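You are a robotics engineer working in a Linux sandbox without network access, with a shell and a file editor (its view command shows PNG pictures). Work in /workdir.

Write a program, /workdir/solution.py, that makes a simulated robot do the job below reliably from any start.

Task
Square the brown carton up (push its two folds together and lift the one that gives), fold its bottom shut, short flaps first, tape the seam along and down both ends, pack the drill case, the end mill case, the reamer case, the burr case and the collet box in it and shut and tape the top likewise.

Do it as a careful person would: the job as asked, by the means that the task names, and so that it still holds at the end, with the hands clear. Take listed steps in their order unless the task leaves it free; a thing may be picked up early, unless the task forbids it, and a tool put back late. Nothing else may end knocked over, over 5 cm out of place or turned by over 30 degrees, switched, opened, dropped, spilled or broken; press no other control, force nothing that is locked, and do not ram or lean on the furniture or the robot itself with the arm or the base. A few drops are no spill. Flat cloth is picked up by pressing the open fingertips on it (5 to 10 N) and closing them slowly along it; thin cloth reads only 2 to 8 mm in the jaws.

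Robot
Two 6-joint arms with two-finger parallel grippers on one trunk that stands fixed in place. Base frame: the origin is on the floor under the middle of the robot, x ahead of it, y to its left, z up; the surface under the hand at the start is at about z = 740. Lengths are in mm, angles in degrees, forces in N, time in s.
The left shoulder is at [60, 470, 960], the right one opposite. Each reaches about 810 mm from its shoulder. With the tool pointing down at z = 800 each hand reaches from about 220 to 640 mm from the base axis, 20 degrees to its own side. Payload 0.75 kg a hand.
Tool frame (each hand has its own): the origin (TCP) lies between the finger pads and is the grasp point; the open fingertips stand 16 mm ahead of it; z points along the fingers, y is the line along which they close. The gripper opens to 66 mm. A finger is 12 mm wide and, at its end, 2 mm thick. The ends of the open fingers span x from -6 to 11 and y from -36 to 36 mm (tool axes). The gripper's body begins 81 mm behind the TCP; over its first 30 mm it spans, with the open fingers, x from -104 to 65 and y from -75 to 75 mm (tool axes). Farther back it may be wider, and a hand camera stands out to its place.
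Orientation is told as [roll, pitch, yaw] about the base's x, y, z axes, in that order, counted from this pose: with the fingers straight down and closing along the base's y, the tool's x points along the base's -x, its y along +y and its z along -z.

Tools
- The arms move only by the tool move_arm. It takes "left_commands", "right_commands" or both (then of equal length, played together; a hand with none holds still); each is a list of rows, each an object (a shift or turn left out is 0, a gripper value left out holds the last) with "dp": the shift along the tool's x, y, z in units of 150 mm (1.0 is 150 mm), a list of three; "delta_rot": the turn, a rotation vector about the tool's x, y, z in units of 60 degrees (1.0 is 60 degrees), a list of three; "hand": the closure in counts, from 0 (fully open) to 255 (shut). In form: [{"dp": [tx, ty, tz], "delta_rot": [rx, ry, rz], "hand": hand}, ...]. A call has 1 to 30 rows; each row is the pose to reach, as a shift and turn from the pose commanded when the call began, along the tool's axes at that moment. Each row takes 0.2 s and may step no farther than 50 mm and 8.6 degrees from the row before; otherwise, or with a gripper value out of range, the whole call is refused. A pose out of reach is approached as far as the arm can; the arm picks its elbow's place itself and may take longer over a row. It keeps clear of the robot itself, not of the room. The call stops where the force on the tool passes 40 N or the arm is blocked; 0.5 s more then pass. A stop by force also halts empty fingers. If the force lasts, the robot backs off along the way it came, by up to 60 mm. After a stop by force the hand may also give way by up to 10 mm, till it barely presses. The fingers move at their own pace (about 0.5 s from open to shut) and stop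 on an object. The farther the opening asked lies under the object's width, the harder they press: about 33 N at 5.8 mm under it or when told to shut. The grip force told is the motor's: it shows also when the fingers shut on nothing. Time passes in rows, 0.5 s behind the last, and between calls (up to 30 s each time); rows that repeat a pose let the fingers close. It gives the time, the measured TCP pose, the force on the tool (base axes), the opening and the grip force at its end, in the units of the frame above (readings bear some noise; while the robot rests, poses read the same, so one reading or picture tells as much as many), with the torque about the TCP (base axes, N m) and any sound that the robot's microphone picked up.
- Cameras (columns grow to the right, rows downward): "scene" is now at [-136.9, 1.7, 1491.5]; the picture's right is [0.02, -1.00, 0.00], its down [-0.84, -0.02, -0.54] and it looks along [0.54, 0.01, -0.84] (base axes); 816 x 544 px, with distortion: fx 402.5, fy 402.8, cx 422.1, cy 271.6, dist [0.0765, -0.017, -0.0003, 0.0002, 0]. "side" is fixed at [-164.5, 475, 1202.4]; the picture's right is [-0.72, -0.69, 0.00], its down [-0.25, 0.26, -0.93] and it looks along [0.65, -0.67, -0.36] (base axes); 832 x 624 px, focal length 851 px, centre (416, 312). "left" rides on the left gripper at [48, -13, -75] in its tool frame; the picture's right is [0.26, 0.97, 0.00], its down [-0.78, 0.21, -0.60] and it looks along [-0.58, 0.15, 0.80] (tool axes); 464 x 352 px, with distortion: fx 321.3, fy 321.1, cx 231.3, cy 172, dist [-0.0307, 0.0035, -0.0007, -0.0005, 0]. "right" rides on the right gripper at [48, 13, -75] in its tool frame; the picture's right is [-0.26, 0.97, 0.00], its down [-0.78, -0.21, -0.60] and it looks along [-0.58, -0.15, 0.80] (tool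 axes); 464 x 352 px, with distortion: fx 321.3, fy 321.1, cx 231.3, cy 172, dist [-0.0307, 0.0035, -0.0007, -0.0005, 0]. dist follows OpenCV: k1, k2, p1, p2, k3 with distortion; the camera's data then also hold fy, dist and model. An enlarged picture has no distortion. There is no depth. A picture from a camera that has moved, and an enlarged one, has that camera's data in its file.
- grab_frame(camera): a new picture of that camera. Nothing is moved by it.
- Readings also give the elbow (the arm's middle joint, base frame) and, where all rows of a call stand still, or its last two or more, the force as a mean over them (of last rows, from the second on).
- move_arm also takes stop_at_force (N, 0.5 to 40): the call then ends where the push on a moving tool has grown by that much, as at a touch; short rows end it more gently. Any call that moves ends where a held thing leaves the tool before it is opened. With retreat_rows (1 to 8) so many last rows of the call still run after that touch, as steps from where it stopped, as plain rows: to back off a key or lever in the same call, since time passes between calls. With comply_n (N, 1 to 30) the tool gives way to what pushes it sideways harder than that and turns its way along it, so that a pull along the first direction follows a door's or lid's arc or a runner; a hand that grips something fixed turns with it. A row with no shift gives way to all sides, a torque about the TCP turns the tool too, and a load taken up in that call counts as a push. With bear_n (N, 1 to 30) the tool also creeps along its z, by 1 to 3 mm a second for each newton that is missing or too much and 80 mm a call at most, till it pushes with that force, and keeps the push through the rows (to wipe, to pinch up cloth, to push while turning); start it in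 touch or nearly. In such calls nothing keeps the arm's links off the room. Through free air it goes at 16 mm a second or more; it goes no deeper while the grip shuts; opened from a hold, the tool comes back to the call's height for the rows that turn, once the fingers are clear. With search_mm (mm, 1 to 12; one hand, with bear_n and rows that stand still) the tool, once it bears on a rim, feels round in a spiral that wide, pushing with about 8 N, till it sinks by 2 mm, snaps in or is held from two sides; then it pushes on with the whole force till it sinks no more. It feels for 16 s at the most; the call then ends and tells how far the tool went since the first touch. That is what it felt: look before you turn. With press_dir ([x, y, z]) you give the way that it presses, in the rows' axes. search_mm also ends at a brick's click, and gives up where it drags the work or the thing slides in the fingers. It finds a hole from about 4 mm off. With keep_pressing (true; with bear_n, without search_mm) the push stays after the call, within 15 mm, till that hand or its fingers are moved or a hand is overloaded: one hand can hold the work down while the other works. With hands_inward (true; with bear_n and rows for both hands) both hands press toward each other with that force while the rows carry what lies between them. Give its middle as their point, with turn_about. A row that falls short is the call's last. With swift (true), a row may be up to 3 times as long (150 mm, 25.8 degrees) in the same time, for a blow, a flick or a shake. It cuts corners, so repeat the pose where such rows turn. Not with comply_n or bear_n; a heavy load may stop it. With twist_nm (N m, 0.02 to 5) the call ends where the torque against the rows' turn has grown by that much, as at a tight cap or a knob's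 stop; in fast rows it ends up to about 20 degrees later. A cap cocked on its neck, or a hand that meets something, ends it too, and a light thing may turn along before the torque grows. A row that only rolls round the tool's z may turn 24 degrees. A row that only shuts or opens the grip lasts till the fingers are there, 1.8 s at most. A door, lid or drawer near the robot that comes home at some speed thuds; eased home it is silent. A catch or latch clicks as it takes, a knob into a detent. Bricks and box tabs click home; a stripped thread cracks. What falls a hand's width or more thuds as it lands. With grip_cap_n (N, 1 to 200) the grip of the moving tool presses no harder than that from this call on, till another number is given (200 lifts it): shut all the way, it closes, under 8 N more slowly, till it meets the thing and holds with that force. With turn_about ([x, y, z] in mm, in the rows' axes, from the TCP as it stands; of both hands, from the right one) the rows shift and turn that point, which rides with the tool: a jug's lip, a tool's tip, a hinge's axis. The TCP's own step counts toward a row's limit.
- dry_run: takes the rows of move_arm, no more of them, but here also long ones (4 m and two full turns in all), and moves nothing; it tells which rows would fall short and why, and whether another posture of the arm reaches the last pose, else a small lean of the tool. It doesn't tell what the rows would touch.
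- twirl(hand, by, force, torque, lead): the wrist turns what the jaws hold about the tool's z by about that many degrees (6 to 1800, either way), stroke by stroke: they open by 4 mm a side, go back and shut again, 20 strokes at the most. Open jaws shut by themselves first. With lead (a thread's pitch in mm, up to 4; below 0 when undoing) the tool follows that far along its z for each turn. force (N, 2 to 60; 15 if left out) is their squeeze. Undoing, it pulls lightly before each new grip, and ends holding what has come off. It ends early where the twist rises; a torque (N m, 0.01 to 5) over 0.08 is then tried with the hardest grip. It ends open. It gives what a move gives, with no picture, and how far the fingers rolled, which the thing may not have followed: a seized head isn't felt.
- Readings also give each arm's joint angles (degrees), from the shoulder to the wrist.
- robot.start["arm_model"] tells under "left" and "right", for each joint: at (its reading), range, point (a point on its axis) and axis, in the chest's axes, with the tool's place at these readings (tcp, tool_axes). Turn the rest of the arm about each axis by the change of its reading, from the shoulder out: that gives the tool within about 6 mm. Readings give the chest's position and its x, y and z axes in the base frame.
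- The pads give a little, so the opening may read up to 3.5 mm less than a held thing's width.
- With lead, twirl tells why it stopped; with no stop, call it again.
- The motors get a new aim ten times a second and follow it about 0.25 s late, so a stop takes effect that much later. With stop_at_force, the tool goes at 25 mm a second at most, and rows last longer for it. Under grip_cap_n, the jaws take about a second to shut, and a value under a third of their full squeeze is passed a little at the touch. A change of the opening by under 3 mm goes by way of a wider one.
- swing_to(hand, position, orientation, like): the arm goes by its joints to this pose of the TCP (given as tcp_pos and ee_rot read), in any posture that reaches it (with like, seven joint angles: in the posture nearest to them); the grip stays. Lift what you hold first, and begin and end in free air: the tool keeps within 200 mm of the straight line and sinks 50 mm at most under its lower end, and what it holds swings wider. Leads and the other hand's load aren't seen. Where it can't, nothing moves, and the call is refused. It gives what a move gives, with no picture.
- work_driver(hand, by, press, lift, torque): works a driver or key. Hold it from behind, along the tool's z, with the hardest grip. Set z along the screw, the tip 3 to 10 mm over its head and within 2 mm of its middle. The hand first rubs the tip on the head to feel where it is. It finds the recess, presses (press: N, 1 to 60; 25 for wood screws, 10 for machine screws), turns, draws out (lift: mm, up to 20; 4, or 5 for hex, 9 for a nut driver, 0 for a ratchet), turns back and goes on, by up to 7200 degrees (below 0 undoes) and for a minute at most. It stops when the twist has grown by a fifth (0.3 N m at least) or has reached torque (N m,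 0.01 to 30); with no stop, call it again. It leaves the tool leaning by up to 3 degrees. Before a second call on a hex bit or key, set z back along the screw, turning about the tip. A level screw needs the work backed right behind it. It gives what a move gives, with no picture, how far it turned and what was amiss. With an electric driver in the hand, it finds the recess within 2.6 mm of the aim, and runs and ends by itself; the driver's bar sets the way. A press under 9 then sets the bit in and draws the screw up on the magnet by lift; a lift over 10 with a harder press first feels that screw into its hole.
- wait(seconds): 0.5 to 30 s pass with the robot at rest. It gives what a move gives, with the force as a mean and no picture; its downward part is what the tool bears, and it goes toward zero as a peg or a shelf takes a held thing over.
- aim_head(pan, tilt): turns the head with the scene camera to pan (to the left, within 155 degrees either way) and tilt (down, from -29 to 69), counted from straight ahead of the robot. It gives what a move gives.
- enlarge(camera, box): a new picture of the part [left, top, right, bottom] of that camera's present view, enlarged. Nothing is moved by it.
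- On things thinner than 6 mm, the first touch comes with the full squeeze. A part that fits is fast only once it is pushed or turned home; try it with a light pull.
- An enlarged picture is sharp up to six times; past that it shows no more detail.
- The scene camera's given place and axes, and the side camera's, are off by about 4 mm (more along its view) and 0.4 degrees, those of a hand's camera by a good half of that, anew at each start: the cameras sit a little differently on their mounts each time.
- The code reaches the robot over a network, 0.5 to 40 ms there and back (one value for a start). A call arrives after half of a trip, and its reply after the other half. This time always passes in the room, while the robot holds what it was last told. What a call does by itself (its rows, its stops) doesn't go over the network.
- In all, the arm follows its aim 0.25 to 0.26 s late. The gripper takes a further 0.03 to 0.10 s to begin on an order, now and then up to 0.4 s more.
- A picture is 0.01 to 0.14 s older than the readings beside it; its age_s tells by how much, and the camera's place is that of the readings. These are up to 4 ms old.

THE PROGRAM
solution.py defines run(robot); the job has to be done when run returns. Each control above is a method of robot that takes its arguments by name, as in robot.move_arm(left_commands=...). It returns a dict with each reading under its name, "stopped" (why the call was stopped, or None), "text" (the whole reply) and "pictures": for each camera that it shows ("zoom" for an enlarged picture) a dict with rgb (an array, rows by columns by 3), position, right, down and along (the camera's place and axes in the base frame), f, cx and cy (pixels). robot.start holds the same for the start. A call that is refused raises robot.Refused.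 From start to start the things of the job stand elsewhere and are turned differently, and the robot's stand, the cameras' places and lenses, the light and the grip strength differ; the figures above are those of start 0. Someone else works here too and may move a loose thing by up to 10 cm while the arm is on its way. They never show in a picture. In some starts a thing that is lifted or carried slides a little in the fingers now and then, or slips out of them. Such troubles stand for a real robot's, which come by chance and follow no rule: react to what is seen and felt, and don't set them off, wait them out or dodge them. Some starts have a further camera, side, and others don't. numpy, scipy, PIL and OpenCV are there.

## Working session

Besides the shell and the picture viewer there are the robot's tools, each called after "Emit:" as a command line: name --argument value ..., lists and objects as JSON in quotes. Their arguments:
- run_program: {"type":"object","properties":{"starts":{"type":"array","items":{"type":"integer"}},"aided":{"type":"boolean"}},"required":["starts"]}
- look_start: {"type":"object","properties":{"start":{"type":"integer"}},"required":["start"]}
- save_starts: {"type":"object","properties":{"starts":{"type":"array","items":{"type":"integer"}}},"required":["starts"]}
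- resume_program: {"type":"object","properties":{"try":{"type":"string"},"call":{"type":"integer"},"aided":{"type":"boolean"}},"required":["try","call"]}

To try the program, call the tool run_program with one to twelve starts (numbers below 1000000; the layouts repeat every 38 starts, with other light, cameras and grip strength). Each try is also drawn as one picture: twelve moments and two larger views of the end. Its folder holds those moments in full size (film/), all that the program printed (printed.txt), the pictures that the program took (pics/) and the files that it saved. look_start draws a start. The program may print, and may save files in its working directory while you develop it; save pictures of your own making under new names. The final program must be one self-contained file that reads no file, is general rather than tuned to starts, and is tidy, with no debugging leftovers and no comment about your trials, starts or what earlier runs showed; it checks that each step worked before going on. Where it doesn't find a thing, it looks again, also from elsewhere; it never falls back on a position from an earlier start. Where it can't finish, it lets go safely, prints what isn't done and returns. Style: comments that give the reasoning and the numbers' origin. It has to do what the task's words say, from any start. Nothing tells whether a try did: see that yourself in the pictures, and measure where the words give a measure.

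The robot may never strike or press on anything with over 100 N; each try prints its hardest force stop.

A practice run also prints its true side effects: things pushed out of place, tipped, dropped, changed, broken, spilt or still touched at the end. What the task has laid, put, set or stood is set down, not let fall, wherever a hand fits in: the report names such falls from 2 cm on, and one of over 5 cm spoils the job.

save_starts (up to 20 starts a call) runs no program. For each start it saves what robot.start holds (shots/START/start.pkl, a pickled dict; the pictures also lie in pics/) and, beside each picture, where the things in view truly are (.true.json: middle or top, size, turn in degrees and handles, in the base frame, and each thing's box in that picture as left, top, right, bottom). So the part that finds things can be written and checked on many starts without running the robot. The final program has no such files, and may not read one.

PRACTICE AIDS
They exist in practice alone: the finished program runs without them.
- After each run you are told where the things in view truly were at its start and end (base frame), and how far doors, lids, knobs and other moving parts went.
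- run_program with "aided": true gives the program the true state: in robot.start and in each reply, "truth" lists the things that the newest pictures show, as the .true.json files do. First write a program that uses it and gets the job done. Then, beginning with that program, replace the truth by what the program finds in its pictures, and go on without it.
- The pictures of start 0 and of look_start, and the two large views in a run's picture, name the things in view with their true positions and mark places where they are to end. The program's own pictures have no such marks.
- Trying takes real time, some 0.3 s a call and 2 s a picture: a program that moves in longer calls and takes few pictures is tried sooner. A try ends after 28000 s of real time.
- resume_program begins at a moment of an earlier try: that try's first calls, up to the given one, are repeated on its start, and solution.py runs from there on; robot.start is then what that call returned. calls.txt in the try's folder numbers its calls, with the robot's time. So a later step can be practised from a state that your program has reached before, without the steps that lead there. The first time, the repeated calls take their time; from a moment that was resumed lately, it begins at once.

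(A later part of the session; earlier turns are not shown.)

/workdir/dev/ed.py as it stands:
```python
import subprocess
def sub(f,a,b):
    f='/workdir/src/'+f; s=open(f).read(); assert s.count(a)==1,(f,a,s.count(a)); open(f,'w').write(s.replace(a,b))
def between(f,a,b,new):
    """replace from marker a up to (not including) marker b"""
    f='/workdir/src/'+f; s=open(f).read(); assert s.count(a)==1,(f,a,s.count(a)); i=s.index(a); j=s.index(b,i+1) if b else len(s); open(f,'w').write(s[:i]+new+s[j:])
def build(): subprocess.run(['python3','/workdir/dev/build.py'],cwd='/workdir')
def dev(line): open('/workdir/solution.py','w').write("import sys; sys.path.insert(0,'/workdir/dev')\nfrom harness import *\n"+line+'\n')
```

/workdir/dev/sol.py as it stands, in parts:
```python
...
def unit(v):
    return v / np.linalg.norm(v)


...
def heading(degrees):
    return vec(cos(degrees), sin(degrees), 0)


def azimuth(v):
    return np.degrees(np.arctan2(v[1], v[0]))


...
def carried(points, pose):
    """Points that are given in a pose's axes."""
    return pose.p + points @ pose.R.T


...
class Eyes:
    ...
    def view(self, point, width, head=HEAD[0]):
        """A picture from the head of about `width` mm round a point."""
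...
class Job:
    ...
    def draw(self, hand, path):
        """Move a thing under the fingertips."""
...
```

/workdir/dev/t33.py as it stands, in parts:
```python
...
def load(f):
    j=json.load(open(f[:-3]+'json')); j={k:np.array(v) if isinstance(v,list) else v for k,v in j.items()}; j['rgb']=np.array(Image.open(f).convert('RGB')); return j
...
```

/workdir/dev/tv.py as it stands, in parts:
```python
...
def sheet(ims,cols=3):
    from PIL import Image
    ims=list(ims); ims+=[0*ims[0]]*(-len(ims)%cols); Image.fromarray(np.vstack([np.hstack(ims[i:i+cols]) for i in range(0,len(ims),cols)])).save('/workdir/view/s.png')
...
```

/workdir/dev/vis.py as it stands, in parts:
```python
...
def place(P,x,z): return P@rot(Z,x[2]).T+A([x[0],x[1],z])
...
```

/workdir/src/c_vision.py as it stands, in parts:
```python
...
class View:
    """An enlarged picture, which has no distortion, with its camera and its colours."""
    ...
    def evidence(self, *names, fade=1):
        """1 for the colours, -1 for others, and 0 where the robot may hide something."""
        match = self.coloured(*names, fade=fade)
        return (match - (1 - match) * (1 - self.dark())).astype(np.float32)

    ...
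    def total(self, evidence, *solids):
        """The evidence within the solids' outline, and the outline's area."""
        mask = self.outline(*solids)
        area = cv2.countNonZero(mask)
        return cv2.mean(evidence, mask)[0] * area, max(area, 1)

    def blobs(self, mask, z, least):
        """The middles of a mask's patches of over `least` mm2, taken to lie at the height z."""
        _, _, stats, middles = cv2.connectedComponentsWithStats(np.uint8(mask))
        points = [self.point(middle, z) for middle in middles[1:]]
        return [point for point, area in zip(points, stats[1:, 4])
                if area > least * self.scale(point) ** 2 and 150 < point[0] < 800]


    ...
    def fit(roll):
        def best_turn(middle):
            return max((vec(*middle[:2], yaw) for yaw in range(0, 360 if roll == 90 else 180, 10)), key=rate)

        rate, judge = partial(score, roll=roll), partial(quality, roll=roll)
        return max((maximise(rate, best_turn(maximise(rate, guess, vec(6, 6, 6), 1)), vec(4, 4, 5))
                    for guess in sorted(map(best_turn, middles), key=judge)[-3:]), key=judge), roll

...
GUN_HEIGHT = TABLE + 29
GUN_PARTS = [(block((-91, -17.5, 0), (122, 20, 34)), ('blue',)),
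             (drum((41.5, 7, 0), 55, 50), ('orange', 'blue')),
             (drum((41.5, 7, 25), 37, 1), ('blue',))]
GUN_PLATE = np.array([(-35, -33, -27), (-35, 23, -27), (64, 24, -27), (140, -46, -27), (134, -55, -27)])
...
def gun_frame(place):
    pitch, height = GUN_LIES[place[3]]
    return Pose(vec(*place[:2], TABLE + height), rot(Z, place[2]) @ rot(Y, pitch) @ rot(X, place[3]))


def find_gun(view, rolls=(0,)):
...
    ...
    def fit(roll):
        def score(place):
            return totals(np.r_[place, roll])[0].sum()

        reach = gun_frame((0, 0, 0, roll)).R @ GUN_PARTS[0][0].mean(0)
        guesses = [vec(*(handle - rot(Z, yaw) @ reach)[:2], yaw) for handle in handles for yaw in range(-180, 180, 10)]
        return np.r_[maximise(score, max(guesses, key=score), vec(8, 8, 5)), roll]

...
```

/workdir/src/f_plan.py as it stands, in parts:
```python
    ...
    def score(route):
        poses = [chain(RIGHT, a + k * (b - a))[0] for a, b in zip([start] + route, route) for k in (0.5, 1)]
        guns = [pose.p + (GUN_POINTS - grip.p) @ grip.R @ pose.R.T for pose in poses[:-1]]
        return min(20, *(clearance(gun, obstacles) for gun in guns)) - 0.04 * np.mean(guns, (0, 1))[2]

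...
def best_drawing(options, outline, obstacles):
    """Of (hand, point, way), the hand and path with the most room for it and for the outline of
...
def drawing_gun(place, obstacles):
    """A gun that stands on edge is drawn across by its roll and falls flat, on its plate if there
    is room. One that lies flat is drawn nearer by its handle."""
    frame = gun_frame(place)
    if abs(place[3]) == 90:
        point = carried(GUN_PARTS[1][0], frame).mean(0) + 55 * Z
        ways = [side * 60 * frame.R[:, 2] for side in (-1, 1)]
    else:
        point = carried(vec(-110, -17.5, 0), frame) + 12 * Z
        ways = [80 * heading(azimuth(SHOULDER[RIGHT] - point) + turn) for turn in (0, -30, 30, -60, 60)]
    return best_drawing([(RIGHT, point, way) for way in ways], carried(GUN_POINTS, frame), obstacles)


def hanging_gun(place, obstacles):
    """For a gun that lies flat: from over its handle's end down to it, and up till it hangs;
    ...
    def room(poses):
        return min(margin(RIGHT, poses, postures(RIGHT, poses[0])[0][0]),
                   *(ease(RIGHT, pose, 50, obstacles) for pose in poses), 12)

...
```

View /workdir/view/s.png

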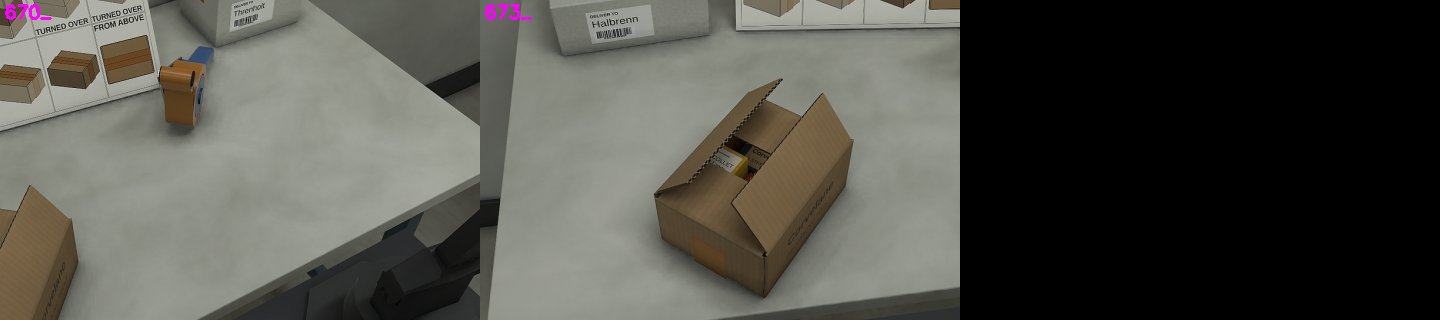

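```bash
cd /workdir; grep -n "GUN_\|def " src/c_vision.py | head -120; sed -n '/^GUN_HEIGHT/,/^def find_grip/p' src/c_vision.py; cat dev/t33.py
```

```text
13:def ramp(values, low, high):
17:def block(middle, size):
22:def drum(middle, radius, height):
27:def disc(width):
31:def placed(points, place, z=TABLE):
36:def maximise(score, guess, steps, rounds=2):
49:    def __init__(self, picture, white=None):
62:    def table_colour(tint, level):
73:    def remounted(self, error):
80:    def pixels(self, points):
84:    def point(self, pixel, z):
89:    def scale(self, point):
93:    def taken_over(self, other, mask):
99:    def coloured(self, *names, fade=1):
107:    def dark(self):
111:    def evidence(self, *names, fade=1):
116:    def outline(self, *solids):
124:    def total(self, evidence, *solids):
130:    def blobs(self, mask, z, least):
145:def case_solids(name, roll):
155:def find_case(view, name, near, rolls=(0,), apart=()):
164:    def label_shows(place, roll):
167:    def score(place, roll):
171:    def quality(place, roll):
181:    def fit(roll):
182:        def best_turn(middle):
197:GUN_HEIGHT = TABLE + 29
198:GUN_PARTS = [(block((-91, -17.5, 0), (122, 20, 34)), ('blue',)),
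201:GUN_PLATE = np.array([(-35, -33, -27), (-35, 23, -27), (64, 24, -27), (140, -46, -27), (134, -55, -27)])
206:GUN_LIES = {0: (0, 29), 180: (-4, 27), 90: (-7, 46), -90: (-21, 47)}
209:def gun_frame(place):
210:    pitch, height = GUN_LIES[place[3]]
214:def find_gun(view, rolls=(0,)):
216:    evidence = [view.evidence(*colours) for _, colours in GUN_PARTS]
218:    def totals(place):
220:        parts = [(part, carried(solid, frame)) for part, (solid, _) in zip(evidence, GUN_PARTS)]
223:        plate = carried(GUN_PLATE, frame)
227:    def fit(roll):
228:        def score(place):
231:        reach = gun_frame((0, 0, 0, roll)).R @ GUN_PARTS[0][0].mean(0)
235:    handles = view.blobs(evidence[0] > 0, GUN_HEIGHT + 10, 1000)
242:def find_grip(view, pose, grip):
246:    evidence = [view.evidence(*colours, fade=0.5) for _, colours in GUN_PARTS]
248:    def slid(by):
251:    def totals(held):
253:                         for part, (solid, _) in zip(evidence, GUN_PARTS)])
255:    def score(by):
270:def find_flat(view):
276:    def score(place):
279:    def slot_depth(place):
302:    def rim(self):
306:    def along(self):
310:    def across(self):
314:    def sides(self):
320:    def solids(self):
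329:    def panels(self):
335:    def edges(self):
343:    def hides(self, points, eye):
353:def fit_carton(view, evidence, solids, guess, steps, span=100):
356:    def score(values):
367:def find_flat_again(view, evidence, guess):
372:def lying_middle(values):
378:def find_lying(view, evidence, guess):
379:    def solids(values):
388:def fit_edges(view, evidence, carton):
393:    def changed(values):
398:    def score(values):
417:def find_standing(view, evidence, guess):
425:    def walls(carton, span):
430:    def with_flap(carton, side, angle):
447:def shows_inside(view, carton, name):
455:def shows_tape(view, carton, end):
459:    def looks(point, way):
469:def find_tips(view, pose, empty):
510:    def __init__(self, view, things):
524:    def cells(self, points):
528:    def room(self, passing):
535:    def behind(self):
GUN_HEIGHT = TABLE + 29
GUN_PARTS = [(block((-91, -17.5, 0), (122, 20, 34)), ('blue',)),
             (drum((41.5, 7, 0), 55, 50), ('orange', 'blue')),
             (drum((41.5, 7, 25), 37, 1), ('blue',))]
GUN_PLATE = np.array([(-35, -33, -27), (-35, 23, -27), (64, 24, -27), (140, -46, -27), (134, -55, -27)])


# A gun that has fallen may be rolled about its length. For each roll, the pitch at which it comes
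# to rest on its handle's end, and the height of its origin then.
GUN_LIES = {0: (0, 29), 180: (-4, 27), 90: (-7, 46), -90: (-21, 47)}


def gun_frame(place):
    pitch, height = GUN_LIES[place[3]]
    return Pose(vec(*place[:2], TABLE + height), rot(Z, place[2]) @ rot(Y, pitch) @ rot(X, place[3]))


def find_gun(view, rolls=(0,)):
    """The gun's place and roll, or None. Seen from below, its grey plate hides the hub and more."""
    evidence = [view.evidence(*colours) for _, colours in GUN_PARTS]

    def totals(place):
        frame = gun_frame(place)
        parts = [(part, carried(solid, frame)) for part, (solid, _) in zip(evidence, GUN_PARTS)]
        if frame.R[:, 2] @ unit(view.position - frame.p) > 0.1:
            return np.transpose([view.total(*part) for part in parts])
        plate = carried(GUN_PLATE, frame)
        return np.transpose([np.subtract(view.total(*part, plate), view.total(part[0], plate)) + (0, 1)
                             for part in parts[:2]])

    def fit(roll):
        def score(place):
            return totals(np.r_[place, roll])[0].sum()

        reach = gun_frame((0, 0, 0, roll)).R @ GUN_PARTS[0][0].mean(0)
        guesses = [vec(*(handle - rot(Z, yaw) @ reach)[:2], yaw) for handle in handles for yaw in range(-180, 180, 10)]
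        return np.r_[maximise(score, max(guesses, key=score), vec(8, 8, 5)), roll]

    handles = view.blobs(evidence[0] > 0, GUN_HEIGHT + 10, 1000)
    if not handles:
        return None
    place = max(map(fit, rolls), key=lambda option: totals(option)[0].sum())
    return place if np.divide(*totals(place)).min() > 0.4 else None


def find_grip(view, pose, grip):
from tv import *
from PIL import Image
def load(f):
    j=json.load(open(f[:-3]+'json')); j={k:np.array(v) if isinstance(v,list) else v for k,v in j.items()}; j['rgb']=np.array(Image.open(f).convert('RGB')); return j
if __name__=='__main__':
  ims=[]
  for a in sys.argv[1:]:
    r,n=a.split(':'); f=glob.glob(f'../runs/{r}*/pics/{n}_zoom.png')[0]; pic=load(f); v=View(pic); t=time.time(); p=find_gun(v,tuple(GUN_LIES)); print(a,p,'%.1fs'%(time.time()-t),[find_gun(v,(k,)) for k in GUN_LIES])
    ims.append(draw(pic,v,[] if p is None else [carried(s,gun_frame(p)) for s,_ in GUN_PARTS],None if p is None else (gun_frame(p).p,480),(470,350)))
  sheet(ims)
```

```bash
cd /workdir/runs; grep -l "left the tool" */log.txt | while read f; do echo "## $f"; grep -A3 "left the tool" $f | grep -E "NOTE|  at " | cut -c1-200; done 2>/dev/null | tail -60
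```

```text
## 047_start34/log.txt
  [118] NOTE  stopped in row 2 (right hand): the held thing left the tool; the commanded pose is now the measured 
## 067_start20/log.txt
  [160] NOTE  stopped in row 1 (left hand): the held thing left the tool; the commanded pose is now the measured o
## 070_start0/log.txt
  [199] NOTE  stopped in row 2 (left hand): the held thing left the tool; the commanded pose is now the measured o
## 071_start0/log.txt
  [199] NOTE  stopped in row 2 (right hand): the held thing left the tool; the commanded pose is now the measured 
## 072_start39/log.txt
  [67] NOTE heard: thud stopped in row 21 (left hand): the held thing left the tool; the commanded pose is now the measured 
  at clear_table:1604 > park:1596 > set_down:1572 > glide:424 > send:351
  [174] NOTE  stopped in row 1 (left hand): the held thing left the tool; the commanded pose is now the measured o
## 072_start61/log.txt
  [201] NOTE  stopped in row 1 (left hand): the held thing left the tool; the commanded pose is now the measured o
## 074_start0/log.txt
  [242] NOTE  stopped in row 1 (left hand): the held thing left the tool; the commanded pose is now the measured o
## 075_start53/log.txt
  [232] NOTE  stopped in row 2 (left hand): the held thing left the tool; the commanded pose is now the measured o
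## 075_start66/log.txt
  [218] NOTE  stopped in row 6 (left hand): the held thing left the tool; the commanded pose is now the measured o
  at clear_table:1673 > park:1661 > f:101 > pick:1633 > move:376
## 075_start69/log.txt
  [237] NOTE  stopped in row 1 (left hand): the held thing left the tool; the commanded pose is now the measured o
  [298] NOTE  stopped in row 1 (right hand): the held thing left the tool; the commanded pose is now the measured 
## 076_start69/log.txt
  [237] NOTE  stopped in row 1 (left hand): the held thing left the tool; the commanded pose is now the measured o
## 077_start69/log.txt
  [67] NOTE  stopped in row 6 (left hand): the held thing left the tool; the commanded pose is now the measured o
  at clear_table:1782 > improve:1769 > f:101 > pick:1717 > move:376
## 077_start80/log.txt
  [211] NOTE  stopped in row 2 (right hand): the held thing left the tool; the commanded pose is now the measured 
  [291] NOTE heard: thud stopped in row 13 (right hand): the held thing left the tool; the commanded pose is now the measured
  at seal:2091 > return_gun:2071 > travel:476 > glide:431 > send:349
## 078_start53/log.txt
  [238] NOTE  stopped in row 1 (left hand): the held thing left the tool; the commanded pose is now the measured o
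## 081_start80/log.txt
  [211] NOTE  stopped in row 2 (right hand): the held thing left the tool; the commanded pose is now the measured 
  [329] NOTE heard: thud stopped in row 1 (right hand): the held thing left the tool; the commanded pose is now the measured 
  at seal:2107 > f:169 > return_gun:2075 > travel:476 > glide:431
## 082_start41/log.txt
  [158] NOTE  stopped in row 2 (left hand): the held thing left the tool; the commanded pose is now the measured o
  [398] NOTE  stopped in row 11 (left hand): the held thing left the tool; the commanded pose is now the measured 
  at pack:1820 > f:101 > pick:1736 > move:376 > follow:373
## 082_start43/log.txt
  [195] NOTE  stopped in row 2 (left hand): the held thing left the tool; the commanded pose is now the measured o
## 082_start46/log.txt
  [226] NOTE  stopped in row 2 (right hand): the held thing left the tool; the commanded pose is now the measured 
  [266] NOTE  stopped in row 5 (right hand): the held thing left the tool; the commanded pose is now the measured 
  at seal:2128 > fetch_gun:1992 > move:376 > follow:373 > send:349
## 082_start47/log.txt
  [240] NOTE  stopped in row 2 (right hand): the held thing left the tool; the commanded pose is now the measured 
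```

```bash
cd /workdir/dev; ls ../runs/088_start47/pics | tail -40 | tr '\n' ' '; sed -n 110,135p ../src/c_vision.py; cat > t35.py <<'EOF'
from t33 import *
for f in sorted(glob.glob('../runs/088*/pics/*_zoom.png'))[-14:-9]:
    pic=load(f); v=View(pic); ev=[v.evidence(*c) for _,c in GUN_PARTS]
    print(f[-14:],v.blobs(ev[0]>0,GUN_HEIGHT+10,300),len(v.blobs(ev[0]>0,GUN_HEIGHT+10,1000)))
    for roll in (90,-90):
        fr=gun_frame((632,-551,136,roll)); print(roll,fr.R[:,2]@unit(v.position-fr.p),[np.round(v.total(e,carried(s,fr))) for e,(s,_) in zip(ev,GUN_PARTS)])
EOF
python3 t35.py
```

```text
637_zoom.json 637_zoom.png 638_zoom.json 638_zoom.png 641_zoom.json 641_zoom.png 656_zoom.json 656_zoom.png 657_zoom.json 657_zoom.png 658_zoom.json 658_zoom.png 659_zoom.json 659_zoom.png 660_zoom.json 660_zoom.png 662_scene.json 662_scene.png 663_zoom.json 663_zoom.png 664_zoom.json 664_zoom.png 665_zoom.json 665_zoom.png 667_scene.json 667_scene.png 668_zoom.json 668_zoom.png 669_zoom.json 669_zoom.png 670_zoom.json 670_zoom.png 672_scene.json 672_scene.png 673_zoom.json 673_zoom.png 
    def evidence(self, *names, fade=1):
        """1 for the colours, -1 for others, and 0 where the robot may hide something."""
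        match = self.coloured(*names, fade=fade)
        return (match - (1 - match) * (1 - self.dark())).astype(np.float32)

    def outline(self, *solids):
        """A mask of the convex solids, each given by its corners."""
        mask = np.zeros(self.shape, np.uint8)
        for corners in solids:
            hull = cv2.convexHull(np.int32(np.clip(self.pixels(corners), -4000, 4000) * 16))
            cv2.fillConvexPoly(mask, hull, 1, shift=4)
        return mask

    def total(self, evidence, *solids):
        """The evidence within the solids' outline, and the outline's area."""
        mask = self.outline(*solids)
        area = cv2.countNonZero(mask)
        return cv2.mean(evidence, mask)[0] * area, max(area, 1)

    def blobs(self, mask, z, least):
        """The middles of a mask's patches of over `least` mm2, taken to lie at the height z."""
        _, _, stats, middles = cv2.connectedComponentsWithStats(np.uint8(mask))
        points = [self.point(middle, z) for middle in middles[1:]]
        return [point for point, area in zip(points, stats[1:, 4])
                if area > least * self.scale(point) ** 2 and 150 < point[0] < 800]
s/638_zoom.png [array([ 458.5, -722.3,  779. ]), array([ 322. , -744.7,  779. ])] 2
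90 -0.11976126030530138 [array([-4805.,  4805.]), array([-13973.,  13976.]), array([-1527.,  1527.])]
-90 0.11982316640295428 [array([-3213.,  3213.]), array([-13865.,  13867.]), array([-1191.,  1191.])]
s/641_zoom.png [array([ 458.5, -722.3,  779. ]), array([ 322.2, -744.5,  779. ])] 2
90 -0.11976126030530138 [array([-4805.,  4805.]), array([-13974.,  13976.]), array([-1527.,  1527.])]
-90 0.11982316640295428 [array([-3213.,  3213.]), array([-13866.,  13867.]), array([-1191.,  1191.])]
s/656_zoom.png [array([ 690.7, -622.2,  779. ])] 0
90 -0.11959051396853533 [array([-871., 1956.]), array([2489., 5239.]), array([-568.,  580.])]
-90 0.11965234060202813 [array([-351., 1392.]), array([2474., 5201.]), array([-462.,  470.])]
s/657_zoom.png [array([ 690.9, -622.2,  779. ])] 0
90 -0.11959051396853533 [array([-554., 1137.]), array([1303., 3002.]), array([-336.,  340.])]
-90 0.11965234060202813 [array([-221.,  797.]), array([1289., 2985.]), array([-274.,  277.])]
s/658_zoom.png [] 0
90 -0.11959051396853533 [array([0., 1.]), array([0., 1.]), array([0., 1.])]
-90 0.11965234060202813 [array([0., 1.]), array([0., 1.]), array([0., 1.])]
```

```bash
cd /workdir/dev; python3 - <<'EOF'
from ed import *
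between('c_vision.py','def find_gun(view','    def fit(roll):\n        def score(place):\n            return totals','''def find_gun(view, rolls=(0,)):
    """The gun's place and roll, or None. The roll may hide much of the handle. Seen from below,
    the grey plate hides the hub and more."""
    evidence = [view.evidence(*colours) for _, colours in GUN_PARTS]

    def showing(part, solid, *hiding):
        return np.subtract(view.total(part, solid, *hiding), view.total(part, *hiding)) + (0, 1)

    def totals(place):
        frame = gun_frame(place)
        handle, roll, hub = (carried(solid, frame) for solid, _ in GUN_PARTS)
        facing = frame.R[:, 2] @ unit(view.position - frame.p)
        plate = [carried(GUN_PLATE, frame)] * int(facing < 0)
        parts = [showing(evidence[0], handle, roll, *plate), showing(evidence[1], roll, *plate)]
        return np.transpose(parts + [showing(evidence[2], hub)] * int(facing > 0.3))

''')
sub('c_vision.py',"GUN_HEIGHT + 10, 1000)","GUN_HEIGHT + 10, 400)")
sub('f_plan.py','''    """A gun that stands on edge is drawn across by its roll and falls flat, on its plate if there
    is room. One that lies flat is drawn nearer by its handle."""
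    frame = gun_frame(place)
    if abs(place[3]) == 90:
        point = carried(GUN_PARTS[1][0], frame).mean(0) + 55 * Z
        ways = [side * 60 * frame.R[:, 2] for side in (-1, 1)]
    else:
        point = carried(vec(-110, -17.5, 0), frame) + 12 * Z
        ways = [80 * heading(azimuth(SHOULDER[RIGHT] - point) + turn) for turn in (0, -30, 30, -60, 60)]
    return best_drawing([(RIGHT, point, way) for way in ways], carried(GUN_POINTS, frame), obstacles)
''','''    """A gun that stands on edge is drawn across by its roll and falls flat, on its plate if there
    is room. One that lies flat is drawn nearer by its handle, or else by its roll."""
    frame = gun_frame(place)
    roll, outline = carried(GUN_PARTS[1][0], frame).mean(0), carried(GUN_POINTS, frame)
    if abs(place[3]) == 90:
        options = [(RIGHT, roll + 55 * Z, side * 60 * frame.R[:, 2]) for side in (-1, 1)]
        return best_drawing(options, outline, obstacles)
    for point in (carried(vec(-110, -17.5, 0), frame) + 12 * Z, roll + 26 * Z):
        ways = [80 * heading(azimuth(SHOULDER[RIGHT] - point) + turn) for turn in (0, -30, 30, -60, 60)]
        if plan := best_drawing([(RIGHT, point, way) for way in ways], outline, obstacles):
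            return plan
    return None
''')
build()
EOF
python3 t33.py 088:656 088:657 088:638 087:$(ls ../runs/087_start47/pics | grep zoom.png | sed -n 3p | cut -d_ -f1) ; ls ../runs/087_start47/pics | grep zoom.png | tr '\n' ' '
```

```text
088:656 None 2.0s [None, None, None, array([ 623.1, -549.1,  136.7,  -90. ])]
088:657 None 1.8s [None, None, None, array([ 625.3, -550.7,  136.9,  -90. ])]
088:638 [ 408.5 -720.6    9.3    0. ] 2.6s [array([ 408.5, -720.6,    9.3,    0. ]), array([ 414.1, -723.9,   32.2,  180. ]), array([ 387.5, -697. ,   45.5,   90. ]), None]
087:641 [ 408.5 -720.6    9.3    0. ] 2.7s [array([ 408.5, -720.6,    9.3,    0. ]), array([ 413.4, -723.8,   31.4,  180. ]), array([ 387.3, -696.3,   45.3,   90. ]), None]
637_zoom.png 638_zoom.png 641_zoom.png 657_zoom.png 658_zoom.png 665_zoom.png 666_zoom.png 674_zoom.png 676_zoom.png 681_zoom.png 683_zoom.png 685_zoom.png 687_zoom.png 689_zoom.png 694_zoom.png 695_zoom.png 698_zoom.png 714_zoom.png 715_zoom.png 723_zoom.png 725_zoom.png 728_zoom.png 730_zoom.png 732_zoom.png 734_zoom.png 736_zoom.png 741_zoom.png 742_zoom.png 743_zoom.png 744_zoom.png 745_zoom.png 749_zoom.png 750_zoom.png 751_zoom.png 754_zoom.png 755_zoom.png 756_zoom.png 759_zoom.png 
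```

```bash
cd /workdir/dev; python3 - <<'EOF'
from ed import *
sub('c_vision.py','''    if not handles:
        return None
    place = max(map(fit, rolls), key=lambda option: totals(option)[0].sum())
    return place if np.divide(*totals(place)).min() > 0.4 else None
''','''    places = [place for place in map(fit, rolls if handles else ()) if np.divide(*totals(place)).min() > 0.4]
    return max(places, key=lambda place: totals(place)[0].sum(), default=None)
''')
build()
EOF
python3 t33.py 088:656 088:657 087:657 087:658 087:665 087:666 087:714 087:715 087:694; grep -c . ../runs/087_start47/log.txt
```

```text
088:656 [ 623.1 -549.1  136.7  -90. ] 3.5s [None, None, None, array([ 623.1, -549.1,  136.7,  -90. ])]
088:657 [ 625.3 -550.7  136.9  -90. ] 3.3s [None, None, None, array([ 625.3, -550.7,  136.9,  -90. ])]
087:657 [ 631.3 -337.3  110.7  -90. ] 3.6s [None, None, array([ 620. , -351.4,  121.1,   90. ]), array([ 631.3, -337.3,  110.7,  -90. ])]
087:658 [ 632.3 -339.6  110.2  -90. ] 2.9s [None, None, array([ 621.2, -347.6,  119.5,   90. ]), array([ 632.3, -339.6,  110.2,  -90. ])]
087:665 [ 513.3 -389.7  142.4  180. ] 3.8s [None, array([ 513.3, -389.7,  142.4,  180. ]), None, None]
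087:666 [ 513.  -389.4  142.5  180. ] 4.3s [None, array([ 513. , -389.4,  142.5,  180. ]), None, None]
087:714 [ 503.1 -615.9  165.1  180. ] 4.9s [None, array([ 503.1, -615.9,  165.1,  180. ]), None, None]
087:715 [ 503.8 -615.8  165.2  180. ] 4.0s [None, array([ 503.8, -615.8,  165.2,  180. ]), None, None]
087:694 [ 407.6 -718.9   10.5    0. ] 4.2s [array([ 407.6, -718.9,   10.5,    0. ]), array([ 412.8, -721.9,   33.9,  180. ]), array([ 384.5, -695.4,   46. ,   90. ]), None]
48
```

View /workdir/view/s.png

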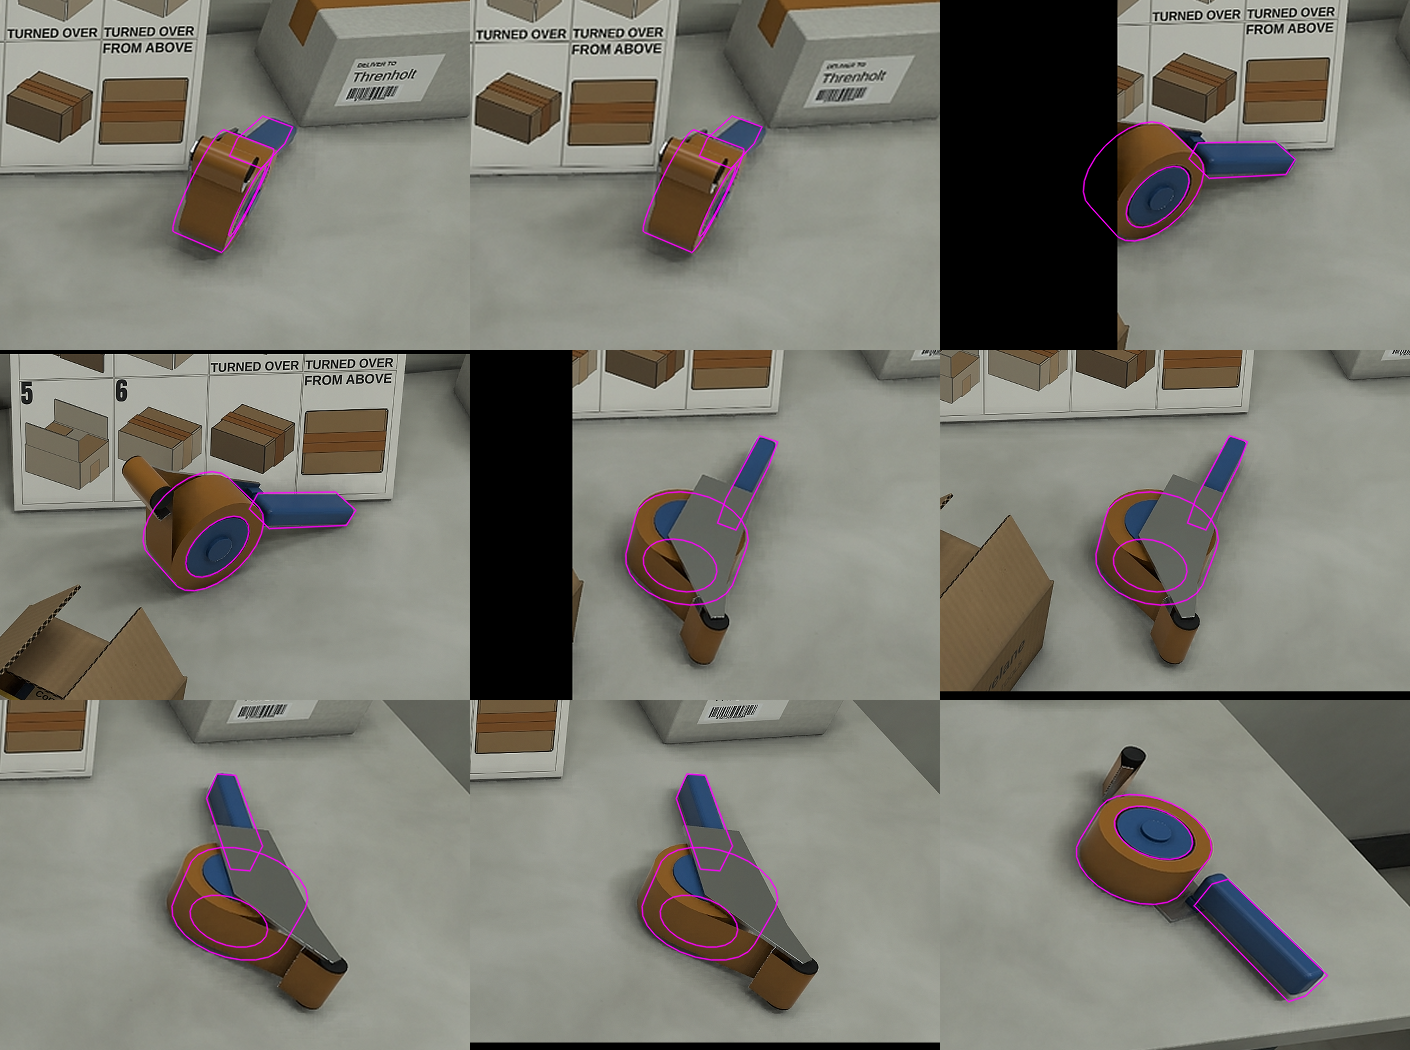

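Emit:
resume_program --try "083_start47" --call 577 --aided true

```text
start 47: the program ran to its end; ended at 1578 s after 191 calls; force stops 0; side effects: none; picture: runs/089_start47/film.png
truly, at the start (base frame, mm): brown carton middle [379.0, -353.0, 742.0], turned -15.0 degrees; drill case middle [381.0, -153.0, 751.0], turned 15.0 degrees; brown carton inside top [369.0, -394.0, 818.0], turned -15.0 degrees; end mill case middle [363.0, -45.0, 752.0], turned -16.0 degrees; reamer case middle [576.0, -154.0, 753.0], turned -114.0 degrees; burr case middle [456.0, 132.0, 750.0], turned 120.0 degrees; collet box middle [478.0, 7.0, 764.0], turned -91.0 degrees; brown carton left wall middle [355.0, -346.0, 748.0], turned to 2.0 degrees (shut 90.0, open 0.0); brown carton left bottom flap middle [334.0, -426.0, 748.0], turned to 0.0 degrees (shut 90.0, open 0.0); brown carton front bottom flap middle [357.0, -436.0, 742.0], turned to 0.0 degrees (shut 90.0, open 0.0); brown carton left top flap middle [376.0, -267.0, 748.0], turned to 0.0 degrees (shut 90.0, open 0.0); brown carton front top flap middle [401.0, -269.0, 742.0], turned to 0.0 degrees (shut 90.0, open 0.0); brown carton back wall middle [524.0, -391.0, 751.0], turned to 178.0 degrees (shut 90.0, open 0.0); brown carton back bottom flap middle [502.0, -474.0, 751.0], turned to 0.0 degrees (shut 90.0, open 0.0); brown carton back top flap middle [546.0, -308.0, 751.0], turned to 0.0 degrees (shut 90.0, open 0.0); brown carton right bottom flap middle [528.0, -477.0, 744.0], turned to -0.0 degrees (shut 90.0, open 0.0)
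truly, at the end (base frame, mm): brown carton middle [438.0, -41.0, 790.0], turned -42.0 degrees; drill case middle [437.0, -131.0, 758.0], turned -130.0 degrees; burr case middle [376.0, -113.0, 779.0], turned 45.0 degrees; collet box middle [418.0, -61.0, 793.0], turned -132.0 degrees; blue tape gun middle [412.0, -725.0, 769.0], turned 10.0 degrees
truly, parts that move: brown carton left wall turns from 90 (shut) to 0 (open) degrees: 2 at the start, 2 to 88.7 on the way, 88.7 at the end; brown carton left bottom flap turns from 90 (shut) to 0 (open) degrees: 0 at the start, 0 to 89.7 on the way, 89.7 at the end; brown carton front bottom flap turns from 90 (shut) to 0 (open) degrees: 0 at the start, 0 to 0 on the way, 0 at the end; brown carton left top flap turns from 90 (shut) to 0 (open) degrees: 0 at the start, 0 to 90 on the way, 87.5 at the end; brown carton front top flap turns from 90 (shut) to 0 (open) degrees: 0 at the start, 0 to 90.3 on the way, 42.3 at the end; brown carton back wall turns from 90 (shut) to 0 (open) degrees: 178 at the start, 91.3 to 178 on the way, 91.3 at the end; brown carton back bottom flap turns from 90 (shut) to 0 (open) degrees: 0 at the start, 0 to 90 on the way, 90 at the end; brown carton back top flap turns from 90 (shut) to 0 (open) degrees: 0 at the start, 0 to 90.1 on the way, 38.7 at the end
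```

```bash
cd /workdir/dev; sed -E "s/'(centre|yaw|tilt|handles)': //g; s/, 'foot_top.*//" ../runs/089_start47/log.txt | cut -c1-160
```

```text
--- drop 0.5
[578] seen [ 415.1 -723.2    8.8    0. ] true None
[581] seen [ 415.1 -723.2    8.8    0. ] true ([423.0, -721.0, 769.0], 9.0, 0)
[596] seen [ 607.7 -573.4  126.8   90. ] true ([606.0, -567.0, 789.0], 126.0, 90)
[597] seen [ 606.9 -573.1  127.1   90. ] true ([606.0, -567.0, 789.0], 126.0, 90)
[617] seen [ 531.9 -627.3  147.1  180. ] true ([537.0, -622.0, 767.0], 148.0, 176)
[634] seen [ 532.7 -627.6  147.3  180. ] true ([537.0, -622.0, 767.0], 148.0, 176)
[644] tcp [ 626.  -705.8  810. ] lag [-6.3  1.4  2. ] gun {[540.0, -628.0, 785.0], 149.0, 172
[646] tcp [ 469.4 -612.1 1089.1] lag [-8.9  0.8 -2.1] gun {[446.0, -573.0, 966.0], 151.0, 113
[650] tcp [ 497.6 -730.8 1066. ] lag [-4.7  2.3  1. ] gun {[554.0, -701.0, 943.0], 8.0, 68
[652] tcp [ 499.2 -730.9 1018.9] lag [-6.3  2.3 -6.9] gun {[556.0, -702.0, 896.0], 7.0, 68
[654] tcp [ 404.4 -747.2  988. ] lag [-10.3   3.1  -6. ] gun {[482.0, -715.0, 876.0], 8.0, 56
[656] tcp [ 333.5 -760.6  938. ] lag [-8.6  5.6 -6. ] gun {[436.0, -723.0, 851.0], 9.0, 37
[658] tcp [ 310.6 -765.1  872.6] lag [-5.4  7.  -5.6] gun {[430.0, -725.0, 818.0], 9.0, 21
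[660] tcp [ 310.8 -767.   801.3] lag [-5.7  8.8 -4.3] gun {[437.0, -724.0, 780.0], 10.0, 5
[665] seen [ 423.6 -725.     9.6    0. ] true ([430.0, -723.0, 769.0], 10.0, 0)
--- drop 0.3
[666] seen [ 422.5 -725.6   10.     0. ] true ([430.0, -723.0, 769.0], 10.0, 0)
[669] seen [ 422.6 -725.5    9.9    0. ] true ([430.0, -723.0, 769.0], 10.0, 0)
[684] seen [ 522.7 -679.6   79.9    0. ] true None
[685] seen [ 521.8 -680.3   78.9    0. ] true None
[692] tcp [ 518.9 -798.8  804.6] lag [-2.   2.2  7.4] gun {[526.0, -672.0, 790.0], 80.0, 9
[694] tcp [ 511.9 -632.1 1082.8] lag [-4.7 -0.9  4.2] gun {[506.0, -577.0, 963.0], 79.0, 74
[697] tcp [ 498.5 -729.7 1061.9] lag [-5.6  1.2  5.1] gun {[557.0, -698.0, 947.0], 9.0, 71
[699] tcp [ 497.1 -729.1 1015.2] lag [-4.3  0.5 -3.2] gun {[549.0, -700.0, 897.0], 8.0, 74
[701] tcp [ 401.5 -744.9  984.4] lag [-7.4  0.8 -2.4] gun {[478.0, -713.0, 880.0], 8.0, 60
[703] tcp [ 330.7 -758.4  936. ] lag [-5.7  3.4 -4. ] gun {[431.0, -721.0, 857.0], 9.0, 41
[705] tcp [ 307.8 -763.3  870.1] lag [-2.6  5.2 -3.1] gun {[424.0, -723.0, 824.0], 10.0, 23
[707] tcp [ 306.3 -763.8  798.4] lag [-1.1  5.7 -1.4] gun {[428.0, -722.0, 786.0], 10.0, 7
[712] seen [ 418.6 -722.9    8.8    0. ] true ([426.0, -721.0, 769.0], 9.0, 0)
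--- drop 0.75
[713] seen [ 418.1 -723.1    8.9    0. ] true ([426.0, -721.0, 769.0], 9.0, 0)
[716] seen [ 417.8 -723.2    8.7    0. ] true ([426.0, -721.0, 769.0], 9.0, 0)
  [724] NOTE heard: thud None
[731] seen [ 610.9 -288.8  121.5    0. ] true ([611.0, -282.0, 769.0], 120.0, 0)
[732] seen [ 610.6 -290.4  121.6    0. ] true ([611.0, -282.0, 769.0], 120.0, 0)
[738] seen [ 624.6 -303.7   76.     0. ] true None
[739] seen [ 623.5 -307.8   75.8    0. ] true None
[747] tcp [ 611.6 -421.6  805.7] lag [ 0.7 -2.   6.3] gun {[642.0, -301.0, 790.0], 68.0, 9
[749] tcp [ 606.9 -293.  1080. ] lag [-5.2  1.3  7. ] gun {[619.0, -228.0, 975.0], 62.0, 67
[752] tcp [ 494.6 -733.4 1062.1] lag [-1.8  4.9  4.9] gun {[546.0, -704.0, 952.0], 8.0, 71
[754] tcp [ 493.8 -732.2 1014.6] lag [-0.9  3.6 -2.6] gun {[546.0, -704.0, 905.0], 7.0, 70
[756] tcp [ 397.3 -748.4  986.1] lag [-3.2  4.3 -4.1] gun {[461.0, -719.0, 882.0], 7.0, 63
[758] tcp [ 326.1 -760.6  934.6] lag [-1.2  5.5 -2.6] gun {[416.0, -727.0, 857.0], 8.0, 41
[760] tcp [ 305.3 -765.   868.6] lag [-0.1  6.9 -1.6] gun {[412.0, -727.0, 822.0], 9.0, 23
[762] tcp [ 303.5 -764.6  798.5] lag [ 1.7  6.5 -1.5] gun {[415.0, -726.0, 783.0], 9.0, 6
[767] seen [ 404.4 -726.7    9.3    0. ] true ([412.0, -725.0, 769.0], 10.0, 0)
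== [768] END t=1574 cpu=118 heard heard: thud
    [438.0, -41.0, 790.0] -42.0 90 
```

```bash
cd /workdir/dev; ls ../runs/089_start47/pics | grep zoom.png | head -32 | tr '\n' ' '; cat > t35.py <<'EOF'
from t33 import *
import sol
src=open('sol.py').read(); i=src.index('def find_gun'); j=src.index('def find_grip')
code=src[i:j].replace("    places = [place for","    [print('   ',p,np.divide(*totals(p)).round(2),totals(p)[0].round()) for p in map(fit,rolls if handles else ())]\n    places = [place for")
exec(code,sol.__dict__); np.set_printoptions(precision=2)
for a in sys.argv[1:]:
    r,n=a.split(':'); f=glob.glob(f'../runs/{r}*/pics/{n}_zoom.png')[0]; print(a); sol.find_gun(View(load(f)),tuple(GUN_LIES))
EOF
python3 t35.py 089:664 089:665
```

```text
637_zoom.png 638_zoom.png 641_zoom.png 656_zoom.png 657_zoom.png 663_zoom.png 664_zoom.png 666_zoom.png 667_zoom.png 668_zoom.png 671_zoom.png 672_zoom.png 673_zoom.png 676_zoom.png 677_zoom.png 678_zoom.png 681_zoom.png 682_zoom.png 683_zoom.png 684_zoom.png 685_zoom.png 688_zoom.png 689_zoom.png 690_zoom.png 693_zoom.png 694_zoom.png 695_zoom.png 705_zoom.png 707_zoom.png 711_zoom.png 713_zoom.png 715_zoom.png 089:664
    [ 528.13 -620.72  129.41    0.  ] [-0.2   0.04 -0.6 ] [-180.  219. -871.]
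    [ 524.62 -623.74  147.09  180.  ] [0.33 0.77] [ 214. 2261.]
    [ 520.16 -595.83  133.2    90.  ] [-0.05  0.16] [-24. 487.]
    [ 523.16 -598.61  133.52  -90.  ] [-0.11  0.17] [-57. 524.]Traceback (most recent call last):
  File "/workdir/dev/t35.py", line 7, in <module>
    r,n=a.split(':'); f=glob.glob(f'../runs/{r}*/pics/{n}_zoom.png')[0]; print(a); sol.find_gun(View(load(f)),tuple(GUN_LIES))
                        ~~~~~~~~~~~~~~~~~~~~~~~~~~~~~~~~~~~~~~~~~~~~^^^
IndexError: list index out of range
```

```bash
cd /workdir/dev; python3 - <<'EOF'
from t33 import *
f=glob.glob('../runs/089*/pics/664_zoom.png')[0]; pic=load(f); v=View(pic); p=vec(524.6,-623.7,147.1,180); fr=gun_frame(p)
a=draw(pic,v,[carried(s,fr) for s,_ in GUN_PARTS[:2]]+[carried(GUN_PLATE,fr)],(fr.p,400),(640,480))
e=v.evidence('blue'); pic2=dict(pic); pic2['rgb']=np.uint8(np.dstack([(e+1)*127]*3))
b=draw(pic2,v,[carried(s,fr) for s,_ in GUN_PARTS[:2]]+[carried(GUN_PLATE,fr)],(fr.p,400),(640,480))
sheet([a,b])
EOF
sed -n 1,12p ../src/c_vision.py; sed -n 44,110p ../src/c_vision.py
```

```text
# ---------------------------------------------------------------------------------------------
# Seeing

# A tint is the logarithms of red over green and of green over blue, less the table top's; shade
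# hardly changes it. For each colour: its tint's direction, how far that may be off (halfway to
# the next colour), and the least strength. Orange and card differ in strength alone.
COLOURS = {'red': (5, 22, 0.38), 'orange': (52, 15, 0.46), 'card': (54, 22, 0.17),
           'yellow': (80, 13, 0.5), 'green': (144, 40, 0.27), 'blue': (238, 40, 0.29)}




class View:
    """An enlarged picture, which has no distortion, with its camera and its colours."""

    def __init__(self, picture, white=None):
        self.position = picture['position']
        self.frame = np.column_stack([picture[name] for name in ('right', 'down', 'along')])
        self.f, self.centre = picture['f'], vec(picture['cx'], picture['cy'])
        image = cv2.GaussianBlur(picture['rgb'].astype(np.float32), (0, 0), 0.7) + 4
        tint, level = -np.diff(np.log(image), axis=2), image.max(2)
        self.white = self.table_colour(tint, level) if white is None else white
        tint -= self.white[:2]
        self.strength, self.hue = cv2.cartToPolar(tint[..., 0], tint[..., 1], angleInDegrees=True)
        self.level = level / np.float32(self.white[2])
        self.shape = level.shape

    @staticmethod
    def table_colour(tint, level):
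        """The commonest of the bright and nearly grey colours."""
        tint, level, white = tint[::3, ::3], level[::3, ::3], vec(0.02, 0.1)
        for radius in (0.2, 0.1, 0.06):
            near = ((np.linalg.norm(tint - white, axis=2) < radius)
                    & (level > 0.6 * np.percentile(level, 95)))
            if near.sum() < 50:
                raise Trouble('the table is not in view')
            white = np.median(tint[near], axis=0)
        return np.r_[white, np.median(level[near])]

    def remounted(self, error):
        """The same picture from a camera shifted and turned by `error`, in its own axes."""
        view = copy(self)
        view.position = self.position + self.frame @ error[:3]
        view.frame = self.frame @ Rotation.from_rotvec(error[3:], degrees=True).as_matrix()
        return view

    def pixels(self, points):
        local = (np.atleast_2d(points) - self.position) @ self.frame
        return self.centre + self.f * local[:, :2] / np.maximum(local[:, 2:], 10)

    def point(self, pixel, z):
        """Where the ray through a pixel meets the height z."""
        ray = self.frame @ np.r_[(pixel - self.centre) / self.f, 1]
        return self.position + ray * (z - self.position[2]) / ray[2]

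    def scale(self, point):
        """Pixels for each mm at a point."""
        return self.f / ((point - self.position) @ self.frame[:, 2])

    def taken_over(self, other, mask):
        """A mask of the table in another view, redrawn for this one."""
        square = block((450, 0, TABLE), (200, 200, 0))[::2]
        warp = cv2.getPerspectiveTransform(np.float32(other.pixels(square)), np.float32(self.pixels(square)))
        return cv2.warpPerspective(mask, warp, self.shape[::-1], flags=cv2.INTER_NEAREST)

    def coloured(self, *names, fade=1):
        """From 0 to 1: how surely each pixel has one of the colours, or `fade` of its strength."""
        best = 0
        for hue, off, least in (COLOURS[name] for name in names):
            best = np.maximum(best, ramp(self.strength / fade, 0.7 * least, 1.3 * least)
                              * ramp(np.abs(wrap(self.hue - hue)), off + 4, off - 4))
        return best * ramp(self.level, 0.08, 0.16)

    def dark(self):
        """From 0 to 1: the robot's own grey, which is under half as bright as the table."""
        return ramp(self.level, 0.55, 0.4) * ramp(self.strength, 0.3, 0.2)
```

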